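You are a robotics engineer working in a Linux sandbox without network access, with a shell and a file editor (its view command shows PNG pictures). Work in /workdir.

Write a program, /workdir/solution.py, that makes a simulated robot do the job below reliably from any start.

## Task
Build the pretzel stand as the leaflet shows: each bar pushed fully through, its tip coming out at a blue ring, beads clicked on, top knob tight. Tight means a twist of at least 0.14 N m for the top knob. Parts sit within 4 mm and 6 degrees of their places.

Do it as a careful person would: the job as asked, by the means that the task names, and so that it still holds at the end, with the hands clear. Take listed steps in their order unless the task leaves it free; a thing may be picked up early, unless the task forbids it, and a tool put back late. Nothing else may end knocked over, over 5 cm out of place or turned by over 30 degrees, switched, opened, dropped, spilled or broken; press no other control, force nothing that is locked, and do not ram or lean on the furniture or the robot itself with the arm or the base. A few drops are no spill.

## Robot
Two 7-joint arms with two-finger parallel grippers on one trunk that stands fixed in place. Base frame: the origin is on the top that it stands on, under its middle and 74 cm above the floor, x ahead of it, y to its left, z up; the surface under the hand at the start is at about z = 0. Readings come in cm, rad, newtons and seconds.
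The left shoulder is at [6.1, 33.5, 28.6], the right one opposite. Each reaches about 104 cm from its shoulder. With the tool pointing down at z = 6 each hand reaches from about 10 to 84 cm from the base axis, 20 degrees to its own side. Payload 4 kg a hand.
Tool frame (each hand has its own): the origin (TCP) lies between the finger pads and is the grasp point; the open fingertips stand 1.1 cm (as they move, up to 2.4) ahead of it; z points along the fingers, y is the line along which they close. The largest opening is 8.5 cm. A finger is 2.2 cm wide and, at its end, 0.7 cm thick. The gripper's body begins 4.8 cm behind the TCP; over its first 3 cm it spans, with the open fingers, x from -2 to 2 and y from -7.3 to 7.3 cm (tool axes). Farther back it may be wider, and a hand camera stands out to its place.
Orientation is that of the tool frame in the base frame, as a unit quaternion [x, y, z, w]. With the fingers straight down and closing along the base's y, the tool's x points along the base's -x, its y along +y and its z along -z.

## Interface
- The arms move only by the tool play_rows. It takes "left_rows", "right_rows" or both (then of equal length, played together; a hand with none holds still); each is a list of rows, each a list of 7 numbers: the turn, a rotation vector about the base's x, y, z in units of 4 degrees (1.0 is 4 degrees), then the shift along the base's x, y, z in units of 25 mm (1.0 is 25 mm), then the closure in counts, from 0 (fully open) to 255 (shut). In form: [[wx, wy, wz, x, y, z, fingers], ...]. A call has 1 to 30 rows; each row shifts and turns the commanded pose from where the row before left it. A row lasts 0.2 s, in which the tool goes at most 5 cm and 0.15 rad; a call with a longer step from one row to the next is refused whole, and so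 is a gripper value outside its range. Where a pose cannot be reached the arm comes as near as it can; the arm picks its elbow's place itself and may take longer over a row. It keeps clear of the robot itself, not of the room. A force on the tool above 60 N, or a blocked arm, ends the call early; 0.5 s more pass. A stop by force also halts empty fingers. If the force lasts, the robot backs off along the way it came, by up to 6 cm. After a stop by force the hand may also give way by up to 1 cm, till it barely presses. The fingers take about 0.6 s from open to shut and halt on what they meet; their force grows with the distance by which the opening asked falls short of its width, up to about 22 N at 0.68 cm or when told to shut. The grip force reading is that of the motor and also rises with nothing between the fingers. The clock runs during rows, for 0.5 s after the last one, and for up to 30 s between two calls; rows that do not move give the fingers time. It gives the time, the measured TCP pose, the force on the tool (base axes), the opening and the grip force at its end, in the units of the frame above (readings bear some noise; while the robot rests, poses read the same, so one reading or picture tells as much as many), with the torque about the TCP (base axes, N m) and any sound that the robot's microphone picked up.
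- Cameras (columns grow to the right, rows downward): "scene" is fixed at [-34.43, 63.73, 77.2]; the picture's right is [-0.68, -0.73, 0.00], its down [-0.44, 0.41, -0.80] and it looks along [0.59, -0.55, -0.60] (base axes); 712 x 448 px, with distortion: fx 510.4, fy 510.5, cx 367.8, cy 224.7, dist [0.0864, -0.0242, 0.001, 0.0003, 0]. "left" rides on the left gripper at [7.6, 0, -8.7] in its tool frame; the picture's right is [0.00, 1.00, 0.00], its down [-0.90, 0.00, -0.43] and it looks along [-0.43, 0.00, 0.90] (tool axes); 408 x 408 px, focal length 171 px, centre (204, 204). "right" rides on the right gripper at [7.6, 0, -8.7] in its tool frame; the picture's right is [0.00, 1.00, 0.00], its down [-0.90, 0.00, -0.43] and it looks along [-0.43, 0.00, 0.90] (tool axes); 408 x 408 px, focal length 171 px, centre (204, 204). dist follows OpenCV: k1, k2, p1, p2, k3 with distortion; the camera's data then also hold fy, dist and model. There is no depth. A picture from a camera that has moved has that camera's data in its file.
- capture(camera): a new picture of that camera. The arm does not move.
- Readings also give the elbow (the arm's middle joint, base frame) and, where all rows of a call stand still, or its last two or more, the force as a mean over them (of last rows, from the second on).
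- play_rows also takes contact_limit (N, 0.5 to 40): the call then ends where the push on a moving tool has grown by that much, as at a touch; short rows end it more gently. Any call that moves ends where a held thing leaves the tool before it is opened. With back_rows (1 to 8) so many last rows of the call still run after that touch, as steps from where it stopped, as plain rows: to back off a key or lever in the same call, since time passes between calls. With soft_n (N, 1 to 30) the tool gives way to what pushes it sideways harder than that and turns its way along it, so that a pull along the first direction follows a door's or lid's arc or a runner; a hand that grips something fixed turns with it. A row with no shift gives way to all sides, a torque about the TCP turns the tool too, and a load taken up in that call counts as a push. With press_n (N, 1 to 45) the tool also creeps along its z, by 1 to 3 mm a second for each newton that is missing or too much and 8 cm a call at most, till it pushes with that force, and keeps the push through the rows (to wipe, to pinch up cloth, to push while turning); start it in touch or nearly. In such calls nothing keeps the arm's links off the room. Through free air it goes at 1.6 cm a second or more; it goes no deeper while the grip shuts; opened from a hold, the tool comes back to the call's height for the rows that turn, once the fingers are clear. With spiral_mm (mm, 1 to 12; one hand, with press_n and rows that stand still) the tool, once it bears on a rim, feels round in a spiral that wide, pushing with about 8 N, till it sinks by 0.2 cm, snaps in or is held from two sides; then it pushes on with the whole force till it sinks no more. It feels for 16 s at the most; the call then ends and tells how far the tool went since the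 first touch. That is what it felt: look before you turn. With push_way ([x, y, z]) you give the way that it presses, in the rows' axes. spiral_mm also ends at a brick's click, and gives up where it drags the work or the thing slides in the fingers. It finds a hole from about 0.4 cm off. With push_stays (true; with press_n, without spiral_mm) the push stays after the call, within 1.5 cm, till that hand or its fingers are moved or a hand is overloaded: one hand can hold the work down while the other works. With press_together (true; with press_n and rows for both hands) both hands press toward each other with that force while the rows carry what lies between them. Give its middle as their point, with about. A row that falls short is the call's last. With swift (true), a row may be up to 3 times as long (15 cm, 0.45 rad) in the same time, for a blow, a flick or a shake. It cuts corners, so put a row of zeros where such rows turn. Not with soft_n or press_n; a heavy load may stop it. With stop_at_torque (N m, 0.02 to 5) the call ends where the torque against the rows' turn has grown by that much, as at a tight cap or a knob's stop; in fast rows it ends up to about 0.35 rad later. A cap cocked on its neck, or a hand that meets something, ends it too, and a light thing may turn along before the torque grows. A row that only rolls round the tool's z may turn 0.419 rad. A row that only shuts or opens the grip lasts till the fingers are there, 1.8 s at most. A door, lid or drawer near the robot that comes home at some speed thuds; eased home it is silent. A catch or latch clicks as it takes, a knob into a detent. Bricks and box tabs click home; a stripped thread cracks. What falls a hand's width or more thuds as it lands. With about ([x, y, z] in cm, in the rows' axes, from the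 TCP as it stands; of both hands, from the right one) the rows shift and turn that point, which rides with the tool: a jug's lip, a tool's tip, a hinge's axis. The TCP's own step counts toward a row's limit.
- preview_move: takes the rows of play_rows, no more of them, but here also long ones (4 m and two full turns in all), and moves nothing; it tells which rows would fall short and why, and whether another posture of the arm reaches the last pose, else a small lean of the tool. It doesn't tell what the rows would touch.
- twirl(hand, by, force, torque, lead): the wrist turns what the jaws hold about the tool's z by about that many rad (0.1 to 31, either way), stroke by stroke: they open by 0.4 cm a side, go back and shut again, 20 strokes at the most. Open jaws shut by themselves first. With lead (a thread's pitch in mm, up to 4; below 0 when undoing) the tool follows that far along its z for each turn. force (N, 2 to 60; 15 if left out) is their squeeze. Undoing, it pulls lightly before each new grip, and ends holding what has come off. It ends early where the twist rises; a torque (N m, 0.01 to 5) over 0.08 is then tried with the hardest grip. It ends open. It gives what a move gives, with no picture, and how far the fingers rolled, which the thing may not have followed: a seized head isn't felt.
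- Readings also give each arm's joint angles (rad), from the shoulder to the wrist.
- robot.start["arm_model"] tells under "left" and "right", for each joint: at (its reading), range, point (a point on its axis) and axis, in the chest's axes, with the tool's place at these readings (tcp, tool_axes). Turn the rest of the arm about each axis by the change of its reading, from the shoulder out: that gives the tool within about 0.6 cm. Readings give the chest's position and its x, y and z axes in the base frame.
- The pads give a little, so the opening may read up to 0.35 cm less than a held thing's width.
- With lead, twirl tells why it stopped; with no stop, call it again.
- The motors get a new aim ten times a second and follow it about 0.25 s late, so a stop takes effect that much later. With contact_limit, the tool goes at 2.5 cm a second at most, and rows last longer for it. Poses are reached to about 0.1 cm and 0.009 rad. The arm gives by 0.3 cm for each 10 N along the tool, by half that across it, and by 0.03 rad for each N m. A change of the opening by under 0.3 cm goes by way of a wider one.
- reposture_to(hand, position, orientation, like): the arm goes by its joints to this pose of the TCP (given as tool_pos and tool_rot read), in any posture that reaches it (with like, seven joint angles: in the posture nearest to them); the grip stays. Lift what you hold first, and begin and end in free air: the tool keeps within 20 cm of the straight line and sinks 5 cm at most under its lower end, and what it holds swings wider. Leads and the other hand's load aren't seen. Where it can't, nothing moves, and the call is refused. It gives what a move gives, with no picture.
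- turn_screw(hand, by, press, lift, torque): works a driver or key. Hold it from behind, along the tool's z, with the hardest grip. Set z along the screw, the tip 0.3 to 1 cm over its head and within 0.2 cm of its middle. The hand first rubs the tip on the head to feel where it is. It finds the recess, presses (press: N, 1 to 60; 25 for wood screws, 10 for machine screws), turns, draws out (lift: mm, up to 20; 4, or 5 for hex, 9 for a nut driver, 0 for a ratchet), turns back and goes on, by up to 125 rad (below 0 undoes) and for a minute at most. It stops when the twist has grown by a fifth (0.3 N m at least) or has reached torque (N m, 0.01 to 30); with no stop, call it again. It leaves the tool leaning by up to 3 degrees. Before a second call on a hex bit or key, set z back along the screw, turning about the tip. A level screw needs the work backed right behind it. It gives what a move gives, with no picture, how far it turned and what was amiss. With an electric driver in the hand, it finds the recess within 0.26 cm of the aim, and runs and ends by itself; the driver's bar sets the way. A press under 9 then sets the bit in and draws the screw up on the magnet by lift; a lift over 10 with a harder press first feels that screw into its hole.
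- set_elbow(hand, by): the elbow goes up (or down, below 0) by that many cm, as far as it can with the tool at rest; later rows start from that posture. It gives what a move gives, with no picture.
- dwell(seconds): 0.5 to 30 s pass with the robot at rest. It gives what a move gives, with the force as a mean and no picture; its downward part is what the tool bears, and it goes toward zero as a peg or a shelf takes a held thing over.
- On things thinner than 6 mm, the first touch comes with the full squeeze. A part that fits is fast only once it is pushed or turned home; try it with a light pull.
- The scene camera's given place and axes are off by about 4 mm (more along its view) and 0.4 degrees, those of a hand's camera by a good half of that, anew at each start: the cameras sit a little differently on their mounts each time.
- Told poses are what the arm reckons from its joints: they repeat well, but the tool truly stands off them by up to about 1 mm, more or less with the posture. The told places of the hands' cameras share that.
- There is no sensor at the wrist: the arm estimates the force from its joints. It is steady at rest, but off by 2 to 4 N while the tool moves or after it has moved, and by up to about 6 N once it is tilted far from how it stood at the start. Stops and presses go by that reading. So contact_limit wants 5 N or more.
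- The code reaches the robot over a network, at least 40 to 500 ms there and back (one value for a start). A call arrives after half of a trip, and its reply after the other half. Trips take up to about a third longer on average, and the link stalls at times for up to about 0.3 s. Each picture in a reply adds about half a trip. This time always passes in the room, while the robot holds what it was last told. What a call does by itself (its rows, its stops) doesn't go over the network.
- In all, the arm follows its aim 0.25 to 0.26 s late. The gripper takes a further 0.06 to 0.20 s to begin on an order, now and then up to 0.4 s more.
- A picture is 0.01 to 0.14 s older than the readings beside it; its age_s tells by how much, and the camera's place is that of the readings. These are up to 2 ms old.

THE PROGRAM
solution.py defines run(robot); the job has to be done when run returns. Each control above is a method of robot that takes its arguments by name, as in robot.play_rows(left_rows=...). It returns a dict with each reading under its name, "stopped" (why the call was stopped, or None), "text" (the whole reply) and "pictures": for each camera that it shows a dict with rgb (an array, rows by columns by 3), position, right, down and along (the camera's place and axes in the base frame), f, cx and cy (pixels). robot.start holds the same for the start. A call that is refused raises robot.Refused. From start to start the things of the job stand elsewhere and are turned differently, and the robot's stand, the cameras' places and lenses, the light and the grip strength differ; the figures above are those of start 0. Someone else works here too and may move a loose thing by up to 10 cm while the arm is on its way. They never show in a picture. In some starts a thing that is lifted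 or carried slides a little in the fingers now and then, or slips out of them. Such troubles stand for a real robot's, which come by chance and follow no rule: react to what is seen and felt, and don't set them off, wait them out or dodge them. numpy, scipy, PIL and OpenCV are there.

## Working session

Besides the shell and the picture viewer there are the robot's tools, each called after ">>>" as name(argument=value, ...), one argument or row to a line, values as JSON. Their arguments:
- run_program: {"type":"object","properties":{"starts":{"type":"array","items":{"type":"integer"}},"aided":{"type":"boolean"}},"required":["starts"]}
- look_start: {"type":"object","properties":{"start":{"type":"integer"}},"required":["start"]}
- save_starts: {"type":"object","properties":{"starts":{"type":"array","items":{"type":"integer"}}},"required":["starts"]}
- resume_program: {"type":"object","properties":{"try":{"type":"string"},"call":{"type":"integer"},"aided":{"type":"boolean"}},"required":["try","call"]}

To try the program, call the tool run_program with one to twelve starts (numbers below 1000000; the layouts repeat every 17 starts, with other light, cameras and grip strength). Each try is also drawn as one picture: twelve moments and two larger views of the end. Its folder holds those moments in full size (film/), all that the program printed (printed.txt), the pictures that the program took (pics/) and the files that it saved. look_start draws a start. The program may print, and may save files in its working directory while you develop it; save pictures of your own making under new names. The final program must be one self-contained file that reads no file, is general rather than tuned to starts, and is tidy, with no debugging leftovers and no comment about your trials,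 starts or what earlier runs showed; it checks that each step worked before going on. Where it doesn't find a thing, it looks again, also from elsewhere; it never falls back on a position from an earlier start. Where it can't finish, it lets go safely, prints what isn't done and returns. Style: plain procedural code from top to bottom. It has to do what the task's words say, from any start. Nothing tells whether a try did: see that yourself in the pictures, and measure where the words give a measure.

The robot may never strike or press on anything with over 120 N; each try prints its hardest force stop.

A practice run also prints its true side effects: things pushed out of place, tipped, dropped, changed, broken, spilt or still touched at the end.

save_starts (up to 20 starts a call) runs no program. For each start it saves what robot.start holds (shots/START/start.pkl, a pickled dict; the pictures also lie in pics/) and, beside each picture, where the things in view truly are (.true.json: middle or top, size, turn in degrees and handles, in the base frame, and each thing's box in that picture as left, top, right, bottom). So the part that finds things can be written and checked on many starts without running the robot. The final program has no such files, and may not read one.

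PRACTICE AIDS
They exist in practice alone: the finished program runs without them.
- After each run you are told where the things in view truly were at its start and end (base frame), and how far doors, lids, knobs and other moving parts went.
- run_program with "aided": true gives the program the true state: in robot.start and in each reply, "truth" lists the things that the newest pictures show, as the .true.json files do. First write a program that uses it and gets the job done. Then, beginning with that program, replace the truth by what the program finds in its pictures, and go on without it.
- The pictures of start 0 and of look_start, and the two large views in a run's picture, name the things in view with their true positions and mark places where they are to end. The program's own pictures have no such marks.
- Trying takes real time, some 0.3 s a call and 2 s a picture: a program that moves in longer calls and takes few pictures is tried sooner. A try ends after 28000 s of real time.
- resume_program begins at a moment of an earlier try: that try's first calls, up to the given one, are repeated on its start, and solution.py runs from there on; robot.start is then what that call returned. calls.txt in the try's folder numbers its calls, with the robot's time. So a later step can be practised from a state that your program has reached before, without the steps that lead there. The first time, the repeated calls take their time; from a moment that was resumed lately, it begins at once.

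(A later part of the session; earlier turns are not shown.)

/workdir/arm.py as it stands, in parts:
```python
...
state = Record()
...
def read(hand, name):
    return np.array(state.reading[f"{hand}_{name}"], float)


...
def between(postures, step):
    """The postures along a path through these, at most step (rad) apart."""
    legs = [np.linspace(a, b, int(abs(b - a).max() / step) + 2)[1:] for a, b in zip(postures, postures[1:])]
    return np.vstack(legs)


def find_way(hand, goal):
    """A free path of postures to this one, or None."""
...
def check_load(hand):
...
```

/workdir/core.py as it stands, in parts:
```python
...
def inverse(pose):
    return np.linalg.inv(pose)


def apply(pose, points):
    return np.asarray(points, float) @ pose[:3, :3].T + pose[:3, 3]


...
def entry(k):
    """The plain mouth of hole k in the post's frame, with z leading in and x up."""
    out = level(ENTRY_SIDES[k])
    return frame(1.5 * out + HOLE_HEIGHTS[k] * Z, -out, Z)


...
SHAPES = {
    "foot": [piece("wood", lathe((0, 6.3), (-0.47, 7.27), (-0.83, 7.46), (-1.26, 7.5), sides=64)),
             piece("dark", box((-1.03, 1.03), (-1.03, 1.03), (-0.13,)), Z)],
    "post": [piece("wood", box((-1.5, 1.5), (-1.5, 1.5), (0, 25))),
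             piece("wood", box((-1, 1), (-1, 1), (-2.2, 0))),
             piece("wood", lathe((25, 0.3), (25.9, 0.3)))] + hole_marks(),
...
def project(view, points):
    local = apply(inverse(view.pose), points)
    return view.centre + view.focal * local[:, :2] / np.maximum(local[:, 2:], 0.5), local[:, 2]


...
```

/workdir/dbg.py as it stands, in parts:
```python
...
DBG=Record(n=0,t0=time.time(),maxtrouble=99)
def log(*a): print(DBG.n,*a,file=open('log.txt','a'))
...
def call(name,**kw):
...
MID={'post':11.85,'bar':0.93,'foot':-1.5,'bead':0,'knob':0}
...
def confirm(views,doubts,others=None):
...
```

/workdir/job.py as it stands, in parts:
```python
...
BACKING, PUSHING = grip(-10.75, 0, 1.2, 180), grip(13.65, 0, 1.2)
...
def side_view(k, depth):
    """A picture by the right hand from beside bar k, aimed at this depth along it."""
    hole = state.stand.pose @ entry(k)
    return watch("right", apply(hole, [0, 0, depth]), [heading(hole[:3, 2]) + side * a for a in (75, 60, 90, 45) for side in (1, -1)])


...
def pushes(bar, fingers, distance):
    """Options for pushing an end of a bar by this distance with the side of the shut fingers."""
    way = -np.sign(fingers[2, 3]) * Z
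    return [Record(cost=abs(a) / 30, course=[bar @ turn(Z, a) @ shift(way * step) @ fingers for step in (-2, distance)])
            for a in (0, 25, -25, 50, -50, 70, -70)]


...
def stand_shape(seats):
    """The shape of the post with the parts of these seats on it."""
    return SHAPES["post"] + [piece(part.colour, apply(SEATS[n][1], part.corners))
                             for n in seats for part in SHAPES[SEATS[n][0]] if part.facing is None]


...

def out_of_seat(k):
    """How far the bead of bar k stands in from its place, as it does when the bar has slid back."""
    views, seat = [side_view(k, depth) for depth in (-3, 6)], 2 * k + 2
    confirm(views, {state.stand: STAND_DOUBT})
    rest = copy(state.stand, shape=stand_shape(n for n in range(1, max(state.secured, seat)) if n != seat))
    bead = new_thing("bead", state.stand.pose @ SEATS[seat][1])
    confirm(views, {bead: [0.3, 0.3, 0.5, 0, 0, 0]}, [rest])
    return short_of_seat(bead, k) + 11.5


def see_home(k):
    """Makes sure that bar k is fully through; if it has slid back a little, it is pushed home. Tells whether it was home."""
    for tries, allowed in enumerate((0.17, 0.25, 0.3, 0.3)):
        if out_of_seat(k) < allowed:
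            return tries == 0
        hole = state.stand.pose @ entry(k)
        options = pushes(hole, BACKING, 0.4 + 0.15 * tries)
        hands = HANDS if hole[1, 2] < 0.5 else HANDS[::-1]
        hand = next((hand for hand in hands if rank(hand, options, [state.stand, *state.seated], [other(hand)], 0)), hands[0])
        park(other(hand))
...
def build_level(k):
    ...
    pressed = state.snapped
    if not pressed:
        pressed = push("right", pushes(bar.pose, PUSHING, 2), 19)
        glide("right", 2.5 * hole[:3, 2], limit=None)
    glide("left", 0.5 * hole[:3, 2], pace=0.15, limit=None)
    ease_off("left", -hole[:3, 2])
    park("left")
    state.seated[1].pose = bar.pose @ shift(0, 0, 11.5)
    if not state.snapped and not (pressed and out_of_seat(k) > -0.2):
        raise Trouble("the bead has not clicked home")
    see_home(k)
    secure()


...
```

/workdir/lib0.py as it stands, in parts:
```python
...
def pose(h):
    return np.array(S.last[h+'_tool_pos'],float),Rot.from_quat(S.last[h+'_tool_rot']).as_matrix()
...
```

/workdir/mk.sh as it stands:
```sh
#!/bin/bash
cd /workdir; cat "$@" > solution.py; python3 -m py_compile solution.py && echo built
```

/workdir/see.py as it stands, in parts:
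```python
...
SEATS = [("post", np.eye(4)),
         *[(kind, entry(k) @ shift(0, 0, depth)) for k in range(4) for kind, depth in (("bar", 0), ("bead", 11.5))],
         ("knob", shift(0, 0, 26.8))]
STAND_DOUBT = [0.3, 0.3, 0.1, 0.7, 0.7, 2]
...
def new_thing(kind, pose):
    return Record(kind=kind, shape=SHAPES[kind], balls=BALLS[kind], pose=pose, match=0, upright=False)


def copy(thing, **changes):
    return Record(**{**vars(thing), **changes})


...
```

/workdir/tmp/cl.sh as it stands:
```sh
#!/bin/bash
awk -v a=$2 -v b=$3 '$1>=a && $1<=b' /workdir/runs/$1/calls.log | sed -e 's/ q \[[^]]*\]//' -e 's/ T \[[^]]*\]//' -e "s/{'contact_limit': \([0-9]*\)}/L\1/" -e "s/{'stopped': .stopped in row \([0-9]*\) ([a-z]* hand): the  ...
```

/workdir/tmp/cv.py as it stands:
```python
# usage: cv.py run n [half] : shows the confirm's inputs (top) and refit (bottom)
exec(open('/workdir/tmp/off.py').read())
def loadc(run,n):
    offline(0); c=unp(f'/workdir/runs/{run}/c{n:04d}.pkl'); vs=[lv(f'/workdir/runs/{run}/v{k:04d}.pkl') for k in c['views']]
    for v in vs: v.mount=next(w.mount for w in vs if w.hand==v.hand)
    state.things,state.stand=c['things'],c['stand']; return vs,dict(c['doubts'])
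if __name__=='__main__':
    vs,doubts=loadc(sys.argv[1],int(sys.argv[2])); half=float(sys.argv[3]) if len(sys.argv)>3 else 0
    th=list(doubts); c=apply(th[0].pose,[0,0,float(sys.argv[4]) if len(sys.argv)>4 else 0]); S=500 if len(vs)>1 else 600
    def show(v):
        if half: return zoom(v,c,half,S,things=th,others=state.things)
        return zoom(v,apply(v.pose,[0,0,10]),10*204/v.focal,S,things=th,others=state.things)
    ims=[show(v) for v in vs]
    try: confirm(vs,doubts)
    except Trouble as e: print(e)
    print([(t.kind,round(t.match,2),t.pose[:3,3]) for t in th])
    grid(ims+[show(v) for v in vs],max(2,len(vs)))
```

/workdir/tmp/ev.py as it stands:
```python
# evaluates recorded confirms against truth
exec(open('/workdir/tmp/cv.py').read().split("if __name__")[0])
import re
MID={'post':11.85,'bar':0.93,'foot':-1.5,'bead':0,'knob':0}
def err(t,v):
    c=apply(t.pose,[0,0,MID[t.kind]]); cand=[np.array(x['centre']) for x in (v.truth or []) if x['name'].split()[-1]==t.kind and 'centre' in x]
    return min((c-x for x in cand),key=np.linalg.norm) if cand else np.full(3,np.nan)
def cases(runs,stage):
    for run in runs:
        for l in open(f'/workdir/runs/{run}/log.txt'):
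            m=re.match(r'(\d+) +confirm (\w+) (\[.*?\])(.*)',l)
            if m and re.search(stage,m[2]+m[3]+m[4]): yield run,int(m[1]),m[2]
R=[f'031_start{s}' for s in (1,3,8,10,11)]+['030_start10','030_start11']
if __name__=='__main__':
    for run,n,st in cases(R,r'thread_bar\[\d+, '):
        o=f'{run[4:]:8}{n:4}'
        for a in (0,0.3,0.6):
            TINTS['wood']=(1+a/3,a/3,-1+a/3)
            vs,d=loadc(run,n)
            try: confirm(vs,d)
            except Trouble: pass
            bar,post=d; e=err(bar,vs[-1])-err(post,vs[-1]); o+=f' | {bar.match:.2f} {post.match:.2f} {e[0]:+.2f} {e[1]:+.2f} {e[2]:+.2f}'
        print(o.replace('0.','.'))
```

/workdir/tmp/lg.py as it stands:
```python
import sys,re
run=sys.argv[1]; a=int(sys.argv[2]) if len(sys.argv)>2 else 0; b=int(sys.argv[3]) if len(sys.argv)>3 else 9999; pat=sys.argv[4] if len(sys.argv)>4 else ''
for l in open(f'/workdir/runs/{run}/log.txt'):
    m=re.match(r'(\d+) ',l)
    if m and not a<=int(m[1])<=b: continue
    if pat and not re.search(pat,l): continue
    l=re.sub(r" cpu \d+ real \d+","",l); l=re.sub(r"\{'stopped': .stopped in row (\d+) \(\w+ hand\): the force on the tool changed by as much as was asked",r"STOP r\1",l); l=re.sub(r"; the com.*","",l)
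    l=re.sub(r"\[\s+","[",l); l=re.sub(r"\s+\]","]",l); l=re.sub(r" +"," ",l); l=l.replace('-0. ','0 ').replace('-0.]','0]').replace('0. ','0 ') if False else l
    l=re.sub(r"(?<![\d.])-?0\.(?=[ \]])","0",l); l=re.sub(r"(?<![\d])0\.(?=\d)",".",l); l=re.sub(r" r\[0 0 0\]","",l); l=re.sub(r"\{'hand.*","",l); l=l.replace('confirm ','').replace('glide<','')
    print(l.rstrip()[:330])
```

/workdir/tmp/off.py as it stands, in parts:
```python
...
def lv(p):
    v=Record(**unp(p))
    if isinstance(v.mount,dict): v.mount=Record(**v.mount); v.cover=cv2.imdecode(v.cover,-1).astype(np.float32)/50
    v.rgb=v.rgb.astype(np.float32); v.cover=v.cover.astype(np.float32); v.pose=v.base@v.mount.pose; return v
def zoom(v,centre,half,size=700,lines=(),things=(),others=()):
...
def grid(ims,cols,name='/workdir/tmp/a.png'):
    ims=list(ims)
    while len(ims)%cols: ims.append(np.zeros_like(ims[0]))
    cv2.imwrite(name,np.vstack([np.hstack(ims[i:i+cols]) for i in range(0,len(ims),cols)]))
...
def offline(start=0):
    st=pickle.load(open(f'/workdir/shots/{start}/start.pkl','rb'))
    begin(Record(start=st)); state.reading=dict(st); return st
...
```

View /workdir/runs/033_start41/film.png

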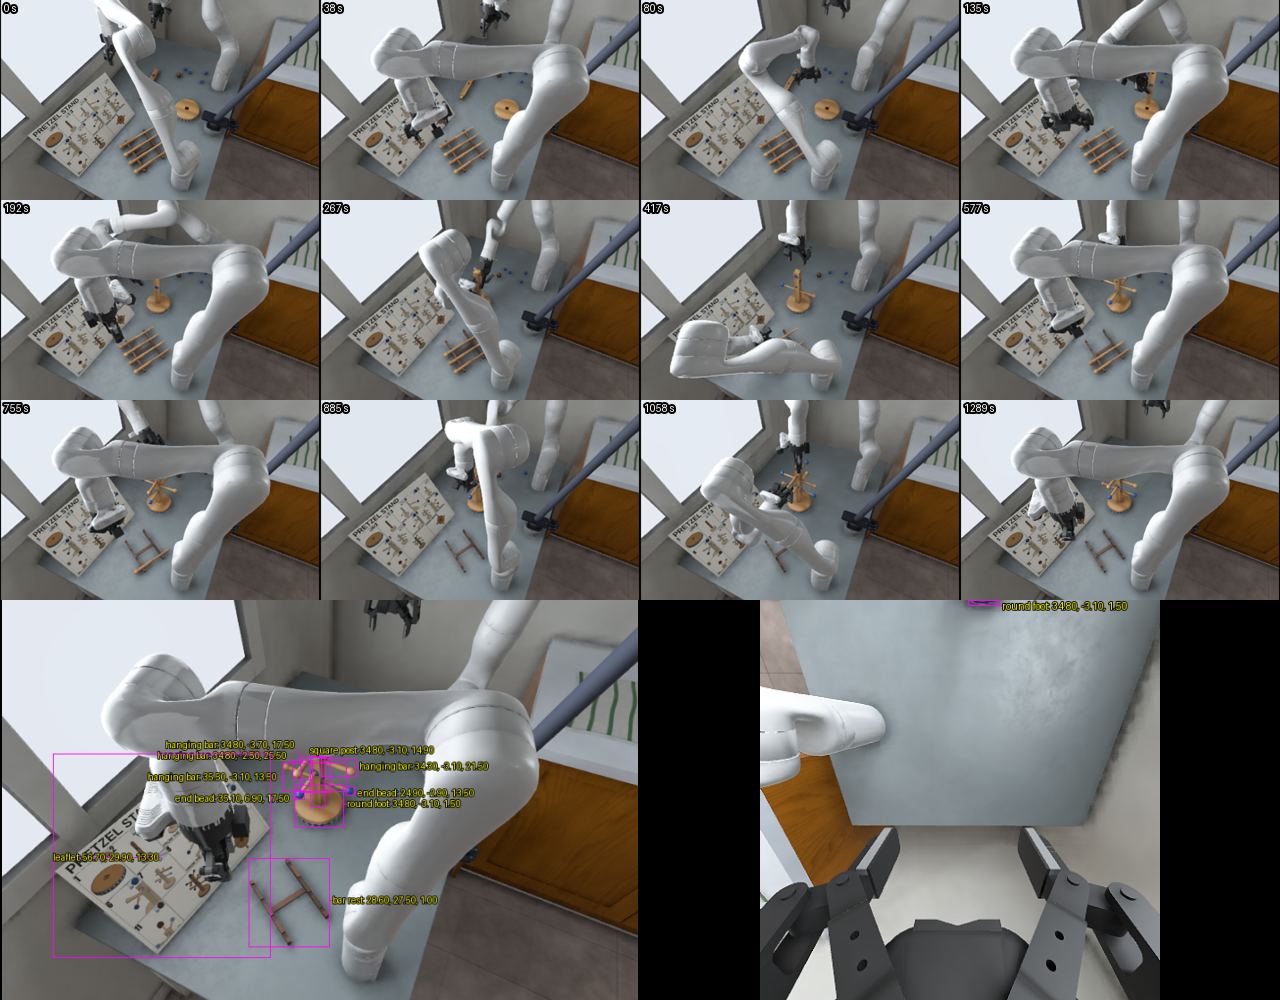

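```bash
cd /workdir; for s in 21 26 31 16 41 46; do echo "== $s"; python3 tmp/lg.py 033_start$s 0 2000 "TROUBLE|END|OUT|- (examine|shift|put|wiggle)|twirl|screw_on_knob r" | cut -c1-150; done
```

```text
== 21
209 OUT 0 -.07 [(0, -.05, 90)] ([33.2, 1.5, 14.9], 0)
305 OUT 1 .0 [(1, -.05, 90), (0, .05, 90)] ([33.2, 1.3, 14.9], 0)
406 OUT 2 -.08 [(2, .05, 90), (1, -.04, 90), (0, -.05, 90)] ([33.4, 1.0, 14.9], 0)
505 OUT 3 -.05 [(3, -.05, 90), (2, -.05, 90), (1, .05, 90), (0, .05, 90)] ([33.3, 1.1, 14.9], 0)
565 OUT 0 -.03 [(3, .26, 88), (2, .15, 89), (1, .05, 90), (0, .05, 90)] ([33.0, .9, 14.9], 0)
571 OUT 1 .07 [(3, .26, 88), (2, .15, 89), (1, .05, 90), (0, .05, 90)] ([33.0, .9, 14.9], 0)
580 OUT 2 .16 [(3, .26, 88), (2, .15, 89), (1, .05, 90), (0, .05, 90)] ([33.0, .9, 14.9], 0)
587 OUT 3 .15 [(3, .26, 88), (2, .15, 89), (1, .05, 90), (0, .05, 90)] ([33.0, .9, 14.9], 0)
588 END t 1366.2 troubles 0
== 26
60 TROUBLE the post is not where it was expected ['fetch:1145', 'pick:1044', 'confirm:1695', 'confirm:948']
117 - wiggle right t 224.6
259 OUT 0 .04 [(0, .05, 90)] ([35.0, 1.4, 14.9], 0)
359 OUT 1 -.05 [(1, -.05, 90), (0, .15, 90)] ([35.0, 1.0, 14.9], 0)
369 - shift_aside bar t 709.0
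379 - put_down left t 725.6
474 OUT 2 -.03 [(2, .05, 90), (1, .05, 90), (0, .15, 90)] ([34.9, .6, 14.9], 0)
486 - shift_aside bar t 935.1
496 - put_down left t 951.5
592 OUT 3 -.02 [(2, .15, 90), (3, .05, 90), (1, -.05, 90), (0, .05, 90)] ([35.0, .3, 14.9], 0)
592 - shift_aside knob t 1131.1
606 - put_down right t 1154.3
610 TROUBLE the knob slipped in the right hand ['glide:569', '<genexpr>:569', 'play:560', 'check_load:615']
633 - examine knob t 1193.9
701 OUT 0 .04 [(2, .16, 90), (3, .15, 90), (1, -.05, 90), (0, .15, 89)] ([34.5, .3, 14.9], 0)
709 OUT 1 -.03 [(2, .16, 90), (3, .15, 90), (1, -.05, 90), (0, .15, 89)] ([34.5, .3, 14.9], 0)
718 OUT 2 .05 [(2, .16, 90), (3, .15, 90), (1, -.05, 90), (0, .15, 89)] ([34.5, .3, 14.9], 0)
725 OUT 3 -.01 [(2, .16, 90), (3, .15, 90), (1, -.05, 90), (0, .15, 89)] ([34.5, .3, 14.9], 0)
727 END t 1556.5 troubles 2
== 31
202 OUT 0 .17 [(0, .25, 88)] ([37.2, 5.3, 14.9], 0)
216 OUT 0 -.02 [(0, -.05, 90)] ([37.2, 5.2, 14.9], 0)
319 OUT 1 -.01 [(1, .05, 89), (0, .05, 90)] ([37.1, 4.7, 14.9], 0)
425 OUT 2 -.04 [(2, -.05, 90), (1, .05, 90), (0, .05, 90)] ([37.0, 4.5, 14.9], 0)
533 OUT 3 -.02 [(3, -.05, 90), (2, .05, 90), (1, .05, 90), (0, -.04, 90)] ([37.1, 4.4, 14.9], 0)
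591 OUT 0 .04 [(3, .15, 88), (2, .16, 90), (1, .06, 90), (0, .15, 90)] ([36.7, 4.3, 14.9], 0)
600 OUT 1 -.01 [(3, .15, 88), (2, .16, 90), (1, .06, 90), (0, .15, 90)] ([36.7, 4.3, 14.9], 0)
609 OUT 2 .09 [(3, .15, 88), (2, .16, 90), (1, .06, 90), (0, .15, 90)] ([36.7, 4.3, 14.9], 0)
616 OUT 3 .01 [(3, .15, 88), (2, .16, 90), (1, .06, 90), (0, .15, 90)] ([36.7, 4.3, 14.9], 0)
618 END t 1339.0 troubles 0
== 16
205 OUT 0 -.06 [(0, .06, 90)] ([34.9, 1.5, 14.9], 0)
301 OUT 1 -.01 [(1, .16, 89), (0, -.04, 90)] ([35.0, 1.0, 14.9], 0)
403 OUT 2 -.12 [(2, .05, 90), (1, .05, 90), (0, -.05, 90)] ([35.2, .6, 14.9], 0)
505 OUT 3 -.05 [(3, -.05, 90), (2, -.05, 90), (1, .05, 90), (0, .05, 90)] ([35.2, .5, 14.9], 0)
560 OUT 0 -.04 [(3, .06, 89), (2, .05, 90), (1, .15, 90), (0, .06, 90)] ([34.9, .5, 14.9], 0)
568 OUT 1 .09 [(3, .06, 89), (2, .05, 90), (1, .15, 90), (0, .06, 90)] ([34.9, .5, 14.9], 0)
577 OUT 2 .01 [(3, .06, 89), (2, .05, 90), (1, .15, 90), (0, .06, 90)] ([34.9, .5, 14.9], 0)
584 OUT 3 .03 [(3, .06, 89), (2, .05, 90), (1, .15, 90), (0, .06, 90)] ([34.9, .5, 14.9], 0)
586 END t 1372.2 troubles 0
== 41
195 OUT 0 -.07 [(0, -.05, 90)] ([35.1, -2.4, 14.9], 0)
293 OUT 1 -.06 [(1, .05, 90), (0, .15, 90)] ([35.0, -2.6, 14.9], 0)
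405 OUT 2 -.04 [(2, -.05, 90), (1, .05, 90), (0, .15, 90)] ([34.9, -2.8, 14.9], 0)
502 OUT 3 .03 [(3, .05, 90), (2, -.04, 90), (1, .05, 90), (0, .15, 90)] ([34.9, -3.1, 14.9], 0)
560 OUT 0 .03 [(3, .05, 90), (2, -.05, 90), (1, .05, 90), (0, .15, 90)] ([34.8, -3.1, 14.9], 0)
568 OUT 1 -.04 [(3, .05, 90), (2, -.05, 90), (1, .05, 90), (0, .15, 90)] ([34.8, -3.1, 14.9], 0)
577 OUT 2 -.02 [(3, .05, 90), (2, -.05, 90), (1, .05, 90), (0, .15, 90)] ([34.8, -3.1, 14.9], 0)
585 OUT 3 -.02 [(3, .05, 90), (2, -.05, 90), (1, .05, 90), (0, .15, 90)] ([34.8, -3.1, 14.9], 0)
587 END t 1288.5 troubles 0
== 46
78 - wiggle right t 139.0
199 OUT 0 .11 [(0, .15, 89)] ([37.0, 3.7, 14.9], 0)
308 OUT 1 -.04 [(1, -.04, 90), (0, .15, 90)] ([37.0, 3.5, 14.9], 0)
417 OUT 2 -.0 [(2, -.05, 90), (1, .05, 90), (0, .25, 89)] ([36.5, 3.3, 14.9], 0)
521 OUT 3 -.01 [(3, -.05, 90), (2, .05, 90), (1, .05, 90), (0, .15, 90)] ([36.6, 3.3, 14.9], 0)
584 OUT 0 .05 [(3, .15, 90), (2, .15, 90), (1, .06, 90), (0, .06, 90)] ([36.3, 3.2, 14.9], 0)
591 OUT 1 -.01 [(3, .15, 90), (2, .15, 90), (1, .06, 90), (0, .06, 90)] ([36.3, 3.2, 14.9], 0)
601 OUT 2 .06 [(3, .15, 90), (2, .15, 90), (1, .06, 90), (0, .06, 90)] ([36.3, 3.2, 14.9], 0)
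607 OUT 3 .16 [(3, .15, 90), (2, .15, 90), (1, .06, 90), (0, .06, 90)] ([36.3, 3.2, 14.9], 0)
610 END t 1365.5 troubles 0
```

```bash
cd /workdir && export OMP_NUM_THREADS=1 OPENBLAS_NUM_THREADS=1; cat > tmp/ev6.py <<'E'
exec(open('/workdir/tmp/ev.py').read().split("if __name__=='__main__':\n    for run")[0])
R=[f'033_start{s}' for s in (21,26,31,16,41,46)]+[f'032_start{s}' for s in (1,3,6,10,11,13)]
res=[]
for run in R:
  for l in open(f'/workdir/runs/{run}/log.txt'):
    m=re.match(r'(\d+) +OUT (\d)',l)
    if not m: continue
    n,k=int(m[1]),int(m[2])
    vs,d=loadc(run,n)
    sec=1+len([p for p in state.stand.shape[len(SHAPES['post']):] if p.colour=='blue'])*2
    if run<'033': confirm(vs,{state.stand:STAND_DOUBT})
    rest=copy(state.stand,shape=stand_shape(i for i in range(1,max(sec,2*k+3)) if i!=2*k+2))
    bead=new_thing('bead',state.stand.pose@SEATS[2*k+2][1]); p0=bead.pose
    confirm(vs,{bead:[0.3,0.3,0.5,0,0,0]},[rest]); loc=apply(inverse(p0),bead.pose[:3,3])
    T=[x for v in vs for x in v.truth]; post=next(x for x in T if 'post' in x['name'])
    b=[x for x in T if 'bead' in x['name'] and abs(x['centre'][2]-13.5-4*k)<1]; bar=[x for x in T if 'hanging' in x['name'] and abs(x['centre'][2]-13.5-4*k)<1]
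    tb=10-np.hypot(*(np.array(b[0]['centre'])-post['centre'])[:2]); tz=b[0]['centre'][2]-13.5-4*k
    res.append([*loc,tz,tb,bar[0]['tilt']])
    if tz>.05 or tb>.05 or abs(loc[0])>.15 or -loc[2]>.1: print(run,n,k,sec,'up,side,in',np.round(loc*[1,1,-1],2),'true up,in',round(tz,2),round(tb,2),bar[0]['tilt'])
res=np.array(res); g=res[:,3]<.05; print(g.sum(),res[g].mean(0),res[g].std(0))
E
python3 tmp/ev6.py | sed 's/ 0\./ ./g; s/-0\./-./g; s/_start/ /'
```

```text
033 21 580 2 9 up,side,in [0.1  .18 .16] true up,in .1 .09 89
033 21 587 3 9 up,side,in [ .26 -.2   .15] true up,in .3 .19 88
033 26 701 0 9 up,side,in [0.16 .07 .04] true up,in .1 .09 89
033 26 718 2 9 up,side,in [-.05 -.08  .05] true up,in .0 .1 90
033 26 725 3 9 up,side,in [-.02  .01 -.01] true up,in .0 .09 90
033 31 202 0 1 up,side,in [ .26 -.01  .17] true up,in .3 .2 88
033 31 319 1 3 up,side,in [ .2  -.08 -.01] true up,in .2 .0 89
033 31 591 0 9 up,side,in [ .04 -.07  .04] true up,in .0 .07 90
033 31 609 2 9 up,side,in [-.12 -.05  .09] true up,in .0 .07 90
033 31 616 3 9 up,side,in [0.07 .06 .01] true up,in .3 .07 88
033 16 301 1 3 up,side,in [ .05 -.04 -.01] true up,in .1 .1 89
033 16 568 1 9 up,side,in [ .13 -.09  .09] true up,in .0 .1 90
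033 16 584 3 9 up,side,in [-.01  .07  .03] true up,in .1 -.0 89
033 41 560 0 9 up,side,in [-.   -.02  .03] true up,in .0 .1 90
033 46 199 0 1 up,side,in [ .15 -.18  .11] true up,in .1 .1 89
033 46 601 2 9 up,side,in [-.01  .02  .06] true up,in .0 .08 90
033 46 607 3 9 up,side,in [ .02 -.04  .16] true up,in .0 .08 90
032 1 261 0 1 up,side,in [0.15 .01 .01] true up,in .0 -.01 90
032 1 1016 1 9 up,side,in [0.04 .01 .05] true up,in .0 .1 90
032 3 415 0 1 up,side,in [0.27 .09 .15] true up,in .3 .19 88
032 6 326 0 1 up,side,in [0.15 .05 .15] true up,in .2 .1 89
032 10 291 0 1 up,side,in [ .14  .41 -.04] true up,in .2 .1 89
032 10 679 0 9 up,side,in [ .02 -.07  .04] true up,in .0 .09 90
032 11 213 0 1 up,side,in [ .19 -.02  .11] true up,in .1 .1 89
032 11 743 1 9 up,side,in [0.08 .13 .1 ] true up,in .0 .18 90
032 11 760 3 9 up,side,in [-.08 -.18 -.01] true up,in .1 -.02 89
032 13 699 0 9 up,side,in [-.17  .16 -.03] true up,in .0 -.01 90
88 [-.01  .    .01  .   -.03 90.  ] [0.07 .09 .05 .   .06 .  ]
```

```bash
cd /workdir && python3 - <<'E'
s=open('job.py').read()
a=s.index('def out_of_seat(k):'); b=s.index('        hole = state.stand.pose @ entry(k)\n        options = pushes(hole, BACKING, 0.4')
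s=s[:a]+'''def out_of_seat(k):
    """How far the bead of bar k stands in from its place and above it, as it does when the bar has slid back."""
    views, seat = [side_view(k, depth) for depth in (-3, 6)], 2 * k + 2
    confirm(views, {state.stand: STAND_DOUBT})
    rest = copy(state.stand, shape=stand_shape(n for n in range(1, max(state.secured, seat)) if n != seat))
    place = state.stand.pose @ SEATS[seat][1]
    bead = new_thing("bead", place)
    confirm(views, {bead: [0.3, 0.3, 0.5, 0, 0, 0]}, [rest])
    rise, _, ahead = (inverse(place) @ bead.pose)[:3, 3]
    return -ahead, rise


def see_home(k):
    """Makes sure that bar k is fully through; if it has slid back a little, it is pushed home. Tells whether it was home."""
    for tries, allowed in enumerate((0.13, 0.2, 0.28, 0.28)):
        back, rise = out_of_seat(k)
        if back < allowed and (tries or rise < 0.18):
            return tries == 0
'''+s[b:]
s=s.replace("not (pressed and out_of_seat(k) > -0.2)","not (pressed and out_of_seat(k)[0] > -0.2)")
open('job.py','w').write(s)
E
tmp/cl.sh 033_start26 598 614 XXX; python3 tmp/lg.py 033_start26 52 64 | cut -c1-250;  python3 tmp/lg.py 033_start26 100 125 | cut -c1-250; python3 tmp/lg.py 033_start26 600 695 | cut -c1-250
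```

```text
599 move<take r 1145.9 [31.65 -26.41 5.27] F [1.2 1.5 1.9] op 5.21 L15 
600 move<settle r 1147.7 [30.08 -27.06 3.41] F [1.5 2.4 1.9] op 5.21 L15 
601 move<settle r 1148.6 [30.08 -26.92 3.42] F [0.9 2.3 1.7] op 5.21 L15 
602 move<settle r 1149.5 [30.03 -26.98 3.52] F [1.5 2.4 1.2] op 5.21 L15 
603 move<settle r 1150.5 [30.0 -27.06 3.45] F [1.5 3.3 1.4] op 5.21 L15 
604 shut_on<take<pick r 1152.8 [30.02 -27.04 3.47] F [1.3 2.4 1.8] op 3.43  
605 pick<shift_aside r 1154.3 [30.08 -27.04 9.44] F [1.0 1.4 0.8] op 3.43  
607 try_to_go<go<put_down r 1156.3 [30.76 -22.49 8.31] F [1.5 1.7 2.1] op 3.43  
609 put_down<shift_aside r 1159.2 [30.76 -22.66 5.0] F [-0.9 2.1 2.8] op 0.0 L7 {'stopped': 'stopped in row 9 (right hand): the held thing left the tool
610 check_load<put_down r 1160.4 [30.76 -22.66 5.0] F [-0.8 2.1 2.7] op 0.0 {'seconds': 0.5} 
611 try_to_go<park<look_round r 1162.8 [36.62 -29.26 23.09] F [1.3 1.1 0.4] op 0.0  
612 try_to_go<park<look_round r 1165.1 [30.18 -39.51 40.0] F [0.2 1.9 0.8] op 0.0  
613 try_to_go<go<look_round l 1168.5 [36.02 19.96 39.95] F [0.1 1.9 1.2] op 0.0  
52 found True foot[17.4,-6.2,3.0]m.97 post[43.5,-3.5,1.5]m.87 bar[32.5,27.6,1.8]m.94 bar[23.3,23.0,1.7]m.94 bar[27.8,25.3,1.7]m.94 bar[37.1,30.0,1.8]m.94 knob[29.2,-27.4,1.8]m.99 bead[34.6,-48.6,1.0]m.98 bead[18.7,-21.8,1.0]m.98 bead[35.2,-36.0,1.0]m
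52 == set_post t 88.4
60 pick [60] | post m-1.00 [43.51 -3.47 1.5] d[0 0 0] E[5.22 -6.82 0]
60 TROUBLE the post is not where it was expected ['fetch:1145', 'pick:1044', 'confirm:1695', 'confirm:948']
60 == let_go t 120.0
61 == survey t 121.6
105 set_post [105] | foot m.99 [17.56 -6.16 3.] d[.08 .05 0] E[.06 .04 0]
110 set_post [109, 110] | post m.77 [17.62 -6.29 6.08] d[.1 .02 -.23] r[.2 -1.2 0] E[-.09 -.04 -.07] | foot m.99 [17.55 -6.17 3.] d[0 -.01 0] E[.05 .03 0]
115 set_post [114, 115] | post m.74 [17.54 -6.22 6.07] d[0 .02 .04] r[.1 0 0] E[-.05 -.03 -.08] | foot m.97 [17.59 -6.17 3.] d[.03 .02 0] E[.09 .03 0]
117 ! set_post<build r F [.0, -.3, -.2] STOP r6
117 - wiggle right t 224.6
120 set_post [119, 120] | post m.75 [17.66 -6.11 3.68] d[.01 .01 .03] r[0 -.1 0] E[-.06 -.01 -.07] | foot m.98 [17.64 -6.13 3.] d[.01 .07 0] E[.04 -.03 0]
123 set_post [122, 123] | post m.73 [17.61 -6.2 6.3] d[.01 0 -.01] r[.1 .1 0] E[-.01 .01 -.05] | foot m.98 [17.57 -6.14 3.] d[-.05 -.06 0] r[0 0 .1] E[-.03 -.04 0]
606 pick [606] | knob m1.00 [29.23 -27.33 7.9] d[-.01 -.02 .13] E[-.07 .07 .1]
606 - put_down right t 1154.3
608 put_down [608] | knob m1.00 [30. -22.91 6.84] d[.01 0 .07] E[0 -.01 .14]
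609 ! put_down<shift_aside r F [-.9, 2.1, 2.8] {'stopped': 'stopped in row 9 (right hand): the held thing left the tool
610 TROUBLE the knob slipped in the right hand ['glide:569', '<genexpr>:569', 'play:560', 'check_load:615']
610 == let_go t 1160.4
610 == survey t 1160.4
633 found True foot[34.9,.3,3.0]m.65? post[34.9,.3,3.0]m.92S knob[27.0,-11.9,1.8]m.98? clutter 54
633 == screw_on_knob t 1193.9
633 - turn_stand 3 t 1193.9
633 - examine knob t 1193.9
654 pick [654] | knob m1.00 [27.01 -11.89 1.86] d[-.04 -.01 0] E[.01 .01 .06]
659 pick [659] | knob m1.00 [26.96 -11.86 7.75] d[.04 0 -.06] E[-.04 .04 -.05]
663 screw_on_knob [663] | post m.98 [34.89 .2 3.04] d[-.01 -.12 .04] r[-.1 0 -.2] E[-.15 -.07 -.01]
674 screw_on_knob [673, 674] | post m.98 [34.99 .26 2.97] d[.1 .06 -.06] r[-.1 .2 .4] E[-.02 0 -.08] | knob m.89 [34.79 .29 34.57] d[-.07 0 .08] E[-.01 -.01 -.03]
678 screw_on_knob [677, 678] | post m.97 [35. .27 2.98] d[.01 .01 .01] r[.1 0 0] E[-.01 0 -.07] | knob m.99 [34.95 .31 31.21] d[.06 0 -.03] E[-.05 .01 -.09]
680 ! screw_on_knob<build r F [.3, -.6, 2.6] STOP r8
681 ! screw_on_knob<build<_run_code r F [-.2, .4, 1.2] {'fingers rolled': 12.008, 'strokes': 6}
682 ! screw_on_knob<build<_run_code r F [.9, .1, 1.9] {'fingers rolled': 12.008, 'strokes': 6}
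683 ! screw_on_knob<build<_run_code r F [-.4, .4, 2.1] {'fingers rolled': 12.008, 'strokes': 5}
684 ! screw_on_knob<build<_run_code r F [.5, -1.0, 1.3] {'stopped': 'the twist at the wrist rose to the torque asked for', 'fingers rolled': 1.641, 'strokes': 3}
688 screw_on_knob [687, 688] | post m.96 [34.56 .1 3.04] d[-.44 -.17 .06] r[-.4 -.2 -1.8] E[0 -.09 -.01] | knob m.94 [34.45 .22 29.82] d[-.53 -.11 .03] E[-.05 -.08 .02]
690 - secure t 1492.8
692 - see_home 0 t 1497.7
```

```bash
cd /workdir && cat > drop.py <<'E'

# ---- forced drops (practice only)
DBG.maxtrouble=22
DBG.rng=np.random.default_rng(int(time.time()))
DBG.dropped=defaultdict(int)
_travel=travel
def travel(hand,goal,pose=None):
    load=state.load[hand]
    if load and 'put_down' not in [f.name for f in traceback.extract_stack()]:
        key=load.kind,state.secured
        if DBG.dropped[key]<DBG.plan.get(load.kind,0):
            path=find_way(hand,goal)
            if path is not None:
                DBG.dropped[key]+=1
                ps=between(path,0.05); q=ps[int(DBG.rng.uniform(0.25,1)*(len(ps)-1))]
                _travel(hand,q)
                log('DROP',load.kind,apply(load.pose,[0,0,MID[load.kind]]),load.pose[:3,2])
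                call('play_rows',**{hand+'_rows':[[0]*6+[int((8.5-load.width-1.2)*30)]]*4+[[0]*6+[255]]*4})
                check_load(hand)
    return _travel(hand,goal,pose)
_survey2=survey
def survey():
    seen={}
    global look
    _l=look
    def look(hand):
        v=_l(hand)
        for x in v.truth or []: seen[(x['name'],tuple(x['centre']))]=x
        return v
    try: _survey2()
    finally:
        look=_l
        log('TRUTH',' '.join(f"{n.split()[-1]}{list(c)}t{x.get('tilt')}".replace(' ','') for (n,c),x in seen.items() if n.split()[-1] in MID and x.get('tilt') not in (0,) and not ('hanging' in n and (c[2]>12 or c[2]==2.0))))
E
echo "DBG.plan=dict(post=2,bar=1,bead=1,knob=2)" > t2.py; ./mk.sh core.py arm.py see.py job.py dbg.py drop.py t2.py
```

```text
built
```

>>> run_program(
  starts=[2,5,15],
  aided=true,
)

```text
start 2: the program ran to its end; ended at 462 s after 236 calls; force stops 0; side effects: none; picture: runs/034_start2/film.png
truly, at the start (base frame, cm): round foot middle [20.3, 14.4, 1.5], turned 0.0 degrees; square post middle [42.9, 2.6, 1.5], turned -110.0 degrees; hanging bar middle [18.4, 37.1, 2.0], turned 174.0 degrees; hanging bar middle [23.4, 36.6, 2.0], turned -6.0 degrees; hanging bar middle [28.6, 36.0, 2.0], turned -6.0 degrees; hanging bar middle [33.7, 35.4, 2.0], turned -6.0 degrees; end bead middle [14.5, -5.7, 1.1], turned -14.0 degrees; end bead middle [21.5, -18.4, 1.1], turned 100.0 degrees; end bead middle [32.6, -17.5, 1.1], turned -66.0 degrees; end bead middle [16.4, -22.2, 1.1], turned 153.0 degrees; top knob middle [29.1, -6.5, 1.8], turned 60.0 degrees; leaflet middle [59.2, 48.2, 13.3], turned -83.0 degrees; bar rest middle [26.1, 36.7, 1.0], turned -96.0 degrees
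truly, at the end (base frame, cm): round foot middle [20.3, 14.4, 1.5], turned 0.0 degrees; square post middle [20.3, 23.5, 1.5], turned -95.0 degrees; hanging bar middle [18.4, 37.2, 2.0], turned 174.0 degrees; hanging bar middle [23.4, 36.7, 2.0], turned -6.0 degrees; hanging bar middle [28.5, 35.4, 2.0], turned -6.0 degrees; hanging bar middle [33.3, 34.0, 2.3], turned 22.0 degrees; end bead middle [14.5, -5.7, 1.1], turned -14.0 degrees; end bead middle [21.5, -18.4, 1.1], turned 100.0 degrees; end bead middle [32.6, -17.5, 1.1], turned -66.0 degrees; end bead middle [16.4, -22.2, 1.1], turned 153.0 degrees; top knob middle [29.1, -6.5, 1.8], turned 60.0 degrees; bar rest middle [26.1, 36.8, 1.0], turned -96.0 degrees; leaflet middle [59.2, 48.2, 13.3], turned -83.0 degrees
Trouble: the post slipped in the right hand.
Trouble: no hand can get at the post.
Trouble: no hand can get at the post.
Trouble: no hand can get at the post.
Trouble: no hand can get at the post.
Trouble: no hand can get at the post.
Trouble: no hand can get at the post.
Trouble: no hand can get at the post.
Not done: the post, bar 1, bead 1, bar 2, bead 2, bar 3, bead 3, bar 4, bead 4, the top knob, the last check of the bars.

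start 5: the program ran to its end; ended at 1367 s after 613 calls; force stops 0; side effects: none; picture: runs/034_start5/film.png
truly, at the start (base frame, cm): round foot middle [22.4, -11.7, 1.5], turned 149.0 degrees; square post middle [46.0, -24.0, 1.5], turned -96.0 degrees; hanging bar middle [20.0, 29.3, 2.0], turned 148.0 degrees; hanging bar middle [24.3, 26.6, 2.0], turned -32.0 degrees; hanging bar middle [28.7, 23.9, 2.0], turned -32.0 degrees; hanging bar middle [33.1, 21.1, 2.0], turned -32.0 degrees; end bead middle [22.4, -26.7, 1.1], turned -87.0 degrees; end bead middle [24.3, -31.8, 1.1], turned 175.0 degrees; end bead middle [34.2, -44.0, 1.1], turned -102.0 degrees; end bead middle [28.2, -39.0, 1.1], turned 149.0 degrees; top knob middle [38.2, -22.7, 1.8], turned -75.0 degrees; leaflet middle [57.6, 28.2, 13.3], turned -85.0 degrees
truly, at the end (base frame, cm): round foot middle [22.4, -11.7, 1.5], turned 149.0 degrees; square post middle [26.3, -6.6, 4.5], turned -127.0 degrees; hanging bar middle [20.0, 29.3, 2.0], turned 148.0 degrees; hanging bar middle [24.3, 26.6, 2.0], turned -32.0 degrees; hanging bar middle [28.7, 23.9, 2.0], turned -32.0 degrees; hanging bar middle [33.1, 21.1, 2.0], turned -32.0 degrees; end bead middle [22.4, -26.7, 1.1], turned -87.0 degrees; end bead middle [24.3, -31.8, 1.1], turned 175.0 degrees; end bead middle [34.2, -44.0, 1.1], turned -102.0 degrees; end bead middle [28.2, -39.0, 1.1], turned 149.0 degrees; top knob middle [38.2, -22.7, 1.8], turned -75.0 degrees; bar rest middle [26.8, 25.6, 1.0], turned -122.0 degrees; leaflet middle [57.6, 28.2, 13.3], turned -85.0 degrees
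Trouble: the post slipped in the right hand.
Trouble: the foot or the post is not to be seen.
Trouble: the foot or the post is not to be seen.
Trouble: the foot or the post is not to be seen.
Trouble: the foot or the post is not to be seen.
Trouble: the foot or the post is not to be seen.
Trouble: the foot or the post is not to be seen.
Trouble: the foot or the post is not to be seen.
Not done: the post, bar 1, bead 1, bar 2, bead 2, bar 3, bead 3, bar 4, bead 4, the top knob, the last check of the bars.

start 15: the program ran to its end; ended at 1316 s after 609 calls; force stops 0; side effects: none; picture: runs/034_start15/film.png
truly, at the start (base frame, cm): round foot middle [24.1, -7.0, 1.5], turned -157.0 degrees; square post middle [42.0, -18.8, 1.5], turned -91.0 degrees; hanging bar middle [16.6, 28.2, 2.0], turned 162.0 degrees; hanging bar middle [21.4, 26.6, 2.0], turned -18.0 degrees; hanging bar middle [26.4, 25.1, 2.0], turned -18.0 degrees; hanging bar middle [31.3, 23.5, 2.0], turned -18.0 degrees; end bead middle [23.5, -21.2, 1.1], turned -114.0 degrees; end bead middle [15.9, -23.8, 1.1], turned -90.0 degrees; end bead middle [16.7, -34.8, 1.1], turned -113.0 degrees; end bead middle [26.0, -35.7, 1.1], turned -64.0 degrees; top knob middle [35.4, -25.7, 1.8], turned -93.0 degrees; leaflet middle [55.8, 40.9, 13.3], turned -95.0 degrees; bar rest middle [24.1, 26.3, 1.0], turned -108.0 degrees
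truly, at the end (base frame, cm): round foot middle [24.1, -7.0, 1.5], turned -157.0 degrees; square post middle [18.7, -22.0, 3.2], turned -17.0 degrees; hanging bar middle [16.6, 28.2, 2.0], turned 162.0 degrees; hanging bar middle [21.4, 26.6, 2.0], turned -18.0 degrees; hanging bar middle [26.4, 25.1, 2.0], turned -18.0 degrees; hanging bar middle [31.3, 23.5, 2.0], turned -18.0 degrees; end bead middle [32.5, -27.6, 1.1], turned -19.0 degrees; end bead middle [6.9, -21.0, 1.1], turned -148.0 degrees; end bead middle [12.2, -36.4, 1.1], turned -23.0 degrees; end bead middle [26.0, -35.7, 1.1], turned -64.0 degrees; top knob middle [35.6, -25.7, 1.8], turned -92.0 degrees; leaflet middle [55.8, 40.9, 13.3], turned -95.0 degrees; bar rest middle [24.1, 26.3, 1.0], turned -108.0 degrees
Trouble: the post slipped in the right hand.
Trouble: the post slipped in the right hand.
Trouble: the foot or the post is not to be seen.
Trouble: the foot or the post is not to be seen.
Trouble: the foot or the post is not to be seen.
Trouble: the foot or the post is not to be seen.
Trouble: the foot or the post is not to be seen.
Trouble: the foot or the post is not to be seen.
Not done: the post, bar 1, bead 1, bar 2, bead 2, bar 3, bead 3, bar 4, bead 4, the top knob, the last check of the bars.
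```

```bash
cd /workdir; for s in 2 5 15; do echo "== $s"; python3 tmp/lg.py 034_start$s 50 170 "TROUBLE|DROP|TRUTH|found" | cut -c1-230 | head -12; done; ls runs/034_start2/film | tail -4
```

```text
== 2
51 found True foot[20.3,14.5,3.0]m.99 post[46.6,13.8,1.5]m.92 bar[28.6,37.0,1.9]m.99 bar[18.5,38.2,2.0]m.99 bar[23.4,37.6,1.9]m.99 bar[33.8,36.5,1.9]m.99 knob[29.0,-6.4,1.8]m.98 bead[14.5,-5.6,1.1]m.93 bead[16.3,-22.2,1.0]m.90 bea
51 TRUTH post[42.9,2.6,1.5]t90
70 DROP post [25.91 13.15 17.91] [-.58 -.15 .8]
72 TROUBLE the post slipped in the right hand ['try_to_go:534', '<genexpr>:534', 'travel:1768', 'check_load:615']
99 found True foot[20.2,14.4,3.0]m.88 post[32.0,22.5,1.5]m.88? bar[18.6,38.2,2.2]m.99 bar[28.6,36.5,1.9]m.97 bar[23.5,37.7,2.0]m.99 bar[33.2,35.2,2.2]m.93? knob[29.0,-6.5,1.8]m1.00 bead[14.4,-5.6,1.1]m.95 bead[16.3,-22.2,1.1]m.97 
99 TRUTH post[20.3,23.5,1.5]t90 bar[33.3,34.0,2.3]t94
99 TROUBLE no hand can get at the post ['shift_aside:1124']
121 found True foot[20.2,14.5,3.0]m.92 post[32.0,22.6,1.5]m.87? bar[18.4,38.3,2.1]m.99 bar[23.4,37.7,2.1]m.99 bar[28.6,36.5,2.1]m.99 bar[33.2,35.1,2.3]m1.00? knob[29.0,-6.5,1.8]m1.00 bead[14.5,-5.7,1.0]m.98 bead[16.4,-22.2,1.0]m.9
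121 TRUTH post[20.3,23.5,1.5]t90 bar[33.3,34.0,2.3]t94
121 TROUBLE no hand can get at the post ['shift_aside:1124']
146 found True foot[20.2,14.4,3.0]m.94 post[32.0,22.5,1.5]m.88? bar[18.5,38.2,2.1]m.99 bar[28.6,36.6,1.8]m.98 bar[23.4,37.8,1.9]m.98 bar[33.2,35.2,2.1]m.99? knob[29.0,-6.5,1.8]m.97 bead[14.5,-5.6,1.1]m.95 bead[16.3,-22.2,1.0]m.91 
146 TRUTH post[20.3,23.5,1.5]t90 bar[33.3,34.0,2.3]t94
== 5
52 found True foot[22.3,-11.7,3.0]m.99 post[46.9,-12.2,1.5]m.92 bar[20.5,30.3,1.8]m.99 bar[24.8,27.5,2.0]m.99 bar[29.2,24.8,2.0]m.95 bar[33.5,22.0,2.1]m.99 knob[38.2,-22.7,1.8]m.97 bead[34.2,-44.0,1.0]m1.00 bead[22.3,-26.7,1.1]m.9
52 TRUTH post[46.0,-24.0,1.5]t90
71 DROP post [28.9 -12.93 18.17] [-.31 -.54 .78]
73 TROUBLE the post slipped in the right hand ['try_to_go:534', '<genexpr>:534', 'travel:1768', 'check_load:615']
99 found False foot[22.3,-11.7,3.0]m.81? clutter 58
125 found False foot[22.3,-11.7,3.0]m.81? clutter 58
148 found False foot[22.3,-11.7,3.0]m.79? clutter 58
148 TROUBLE the foot or the post is not to be seen ['survey:914']
148 TRUTH post[26.3,-6.6,4.5]t90
== 15
53 found True foot[24.1,-6.9,3.0]m1.00 post[41.9,-6.9,1.5]m.92 bar[17.2,29.0,2.4]m.95 bar[26.9,25.9,2.3]m.94 bar[21.9,27.5,2.4]m.96 bar[31.7,24.4,2.4]m.92 knob[35.5,-25.7,1.8]m.97 bead[15.9,-23.7,1.1]m.98 bead[16.7,-34.7,1.0]m1.00
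53 TRUTH post[42.0,-18.8,1.5]t90
68 DROP post [53.74 -27.89 10.81] [-.84 -.51 .22]
70 TROUBLE the post slipped in the right hand ['try_to_go:534', '<genexpr>:534', 'travel:1768', 'check_load:615']
100 found True foot[24.2,-7.0,3.0]m.99 post[64.2,-23.2,1.5]m.89? bar[17.1,29.1,2.1]m.95 bar[21.9,27.6,2.2]m.94 bar[26.8,26.0,2.1]m.89 bar[31.8,24.4,2.4]m.93 knob[35.5,-25.7,1.8]m.98 bead[16.7,-34.8,1.0]m1.00 bead[26.0,-35.7,1.0]m1
100 TRUTH post[53.2,-27.5,1.5]t90
137 DROP post [25.81 -7.95 20.83] [.05 -.19 .98]
139 TROUBLE the post slipped in the right hand ['try_to_go:534', '<genexpr>:534', 'travel:1768', 'check_load:615']
165 found False foot[24.1,-7.0,3.0]m.95? clutter 47
08_246s.png
09_312s.png
10_376s.png
11_462s.png
```

```bash
cd /workdir && export OMP_NUM_THREADS=1 OPENBLAS_NUM_THREADS=1; cat > tmp/e8.py <<'E'
exec(open('/workdir/tmp/off.py').read())
ims=[]
for s in (2,5,15):
    offline(s); vs=[lv(f) for f in sorted(glob.glob(f'/workdir/runs/034_start{s}/v*.pkl'))[-30:]]
    T=next(x for v in vs for x in v.truth if 'post' in x['name']); print(T)
    c=np.array(T['centre']); good=[v for v in vs if any('post' in x['name'] for x in v.truth) and (abs(project(v,[c])[0][0]-[204,150])<[130,90]).all()]
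    good.sort(key=lambda v:np.linalg.norm(v.pose[:3,3]-c))
    ims.append(zoom(good[0],c,20,400))
grid(ims,3)
E
python3 tmp/e8.py
```

```text
{'name': 'square post', 'centre': [20.3, 23.5, 1.5], 'size': [3.0, 3.0, 28.1], 'yaw': -95.0, 'tilt': 90, 'foot_top_z': [0.0, 3.0]}
{'name': 'square post', 'centre': [26.3, -6.6, 4.5], 'size': [3.0, 3.0, 28.1], 'yaw': -127.0, 'tilt': 90, 'foot_top_z': [3.0, 6.0]}
{'name': 'square post', 'centre': [18.7, -22.0, 3.2], 'size': [3.0, 3.0, 28.1], 'yaw': -17.0, 'tilt': 98, 'foot_top_z': [-0.1, 6.6]}
```

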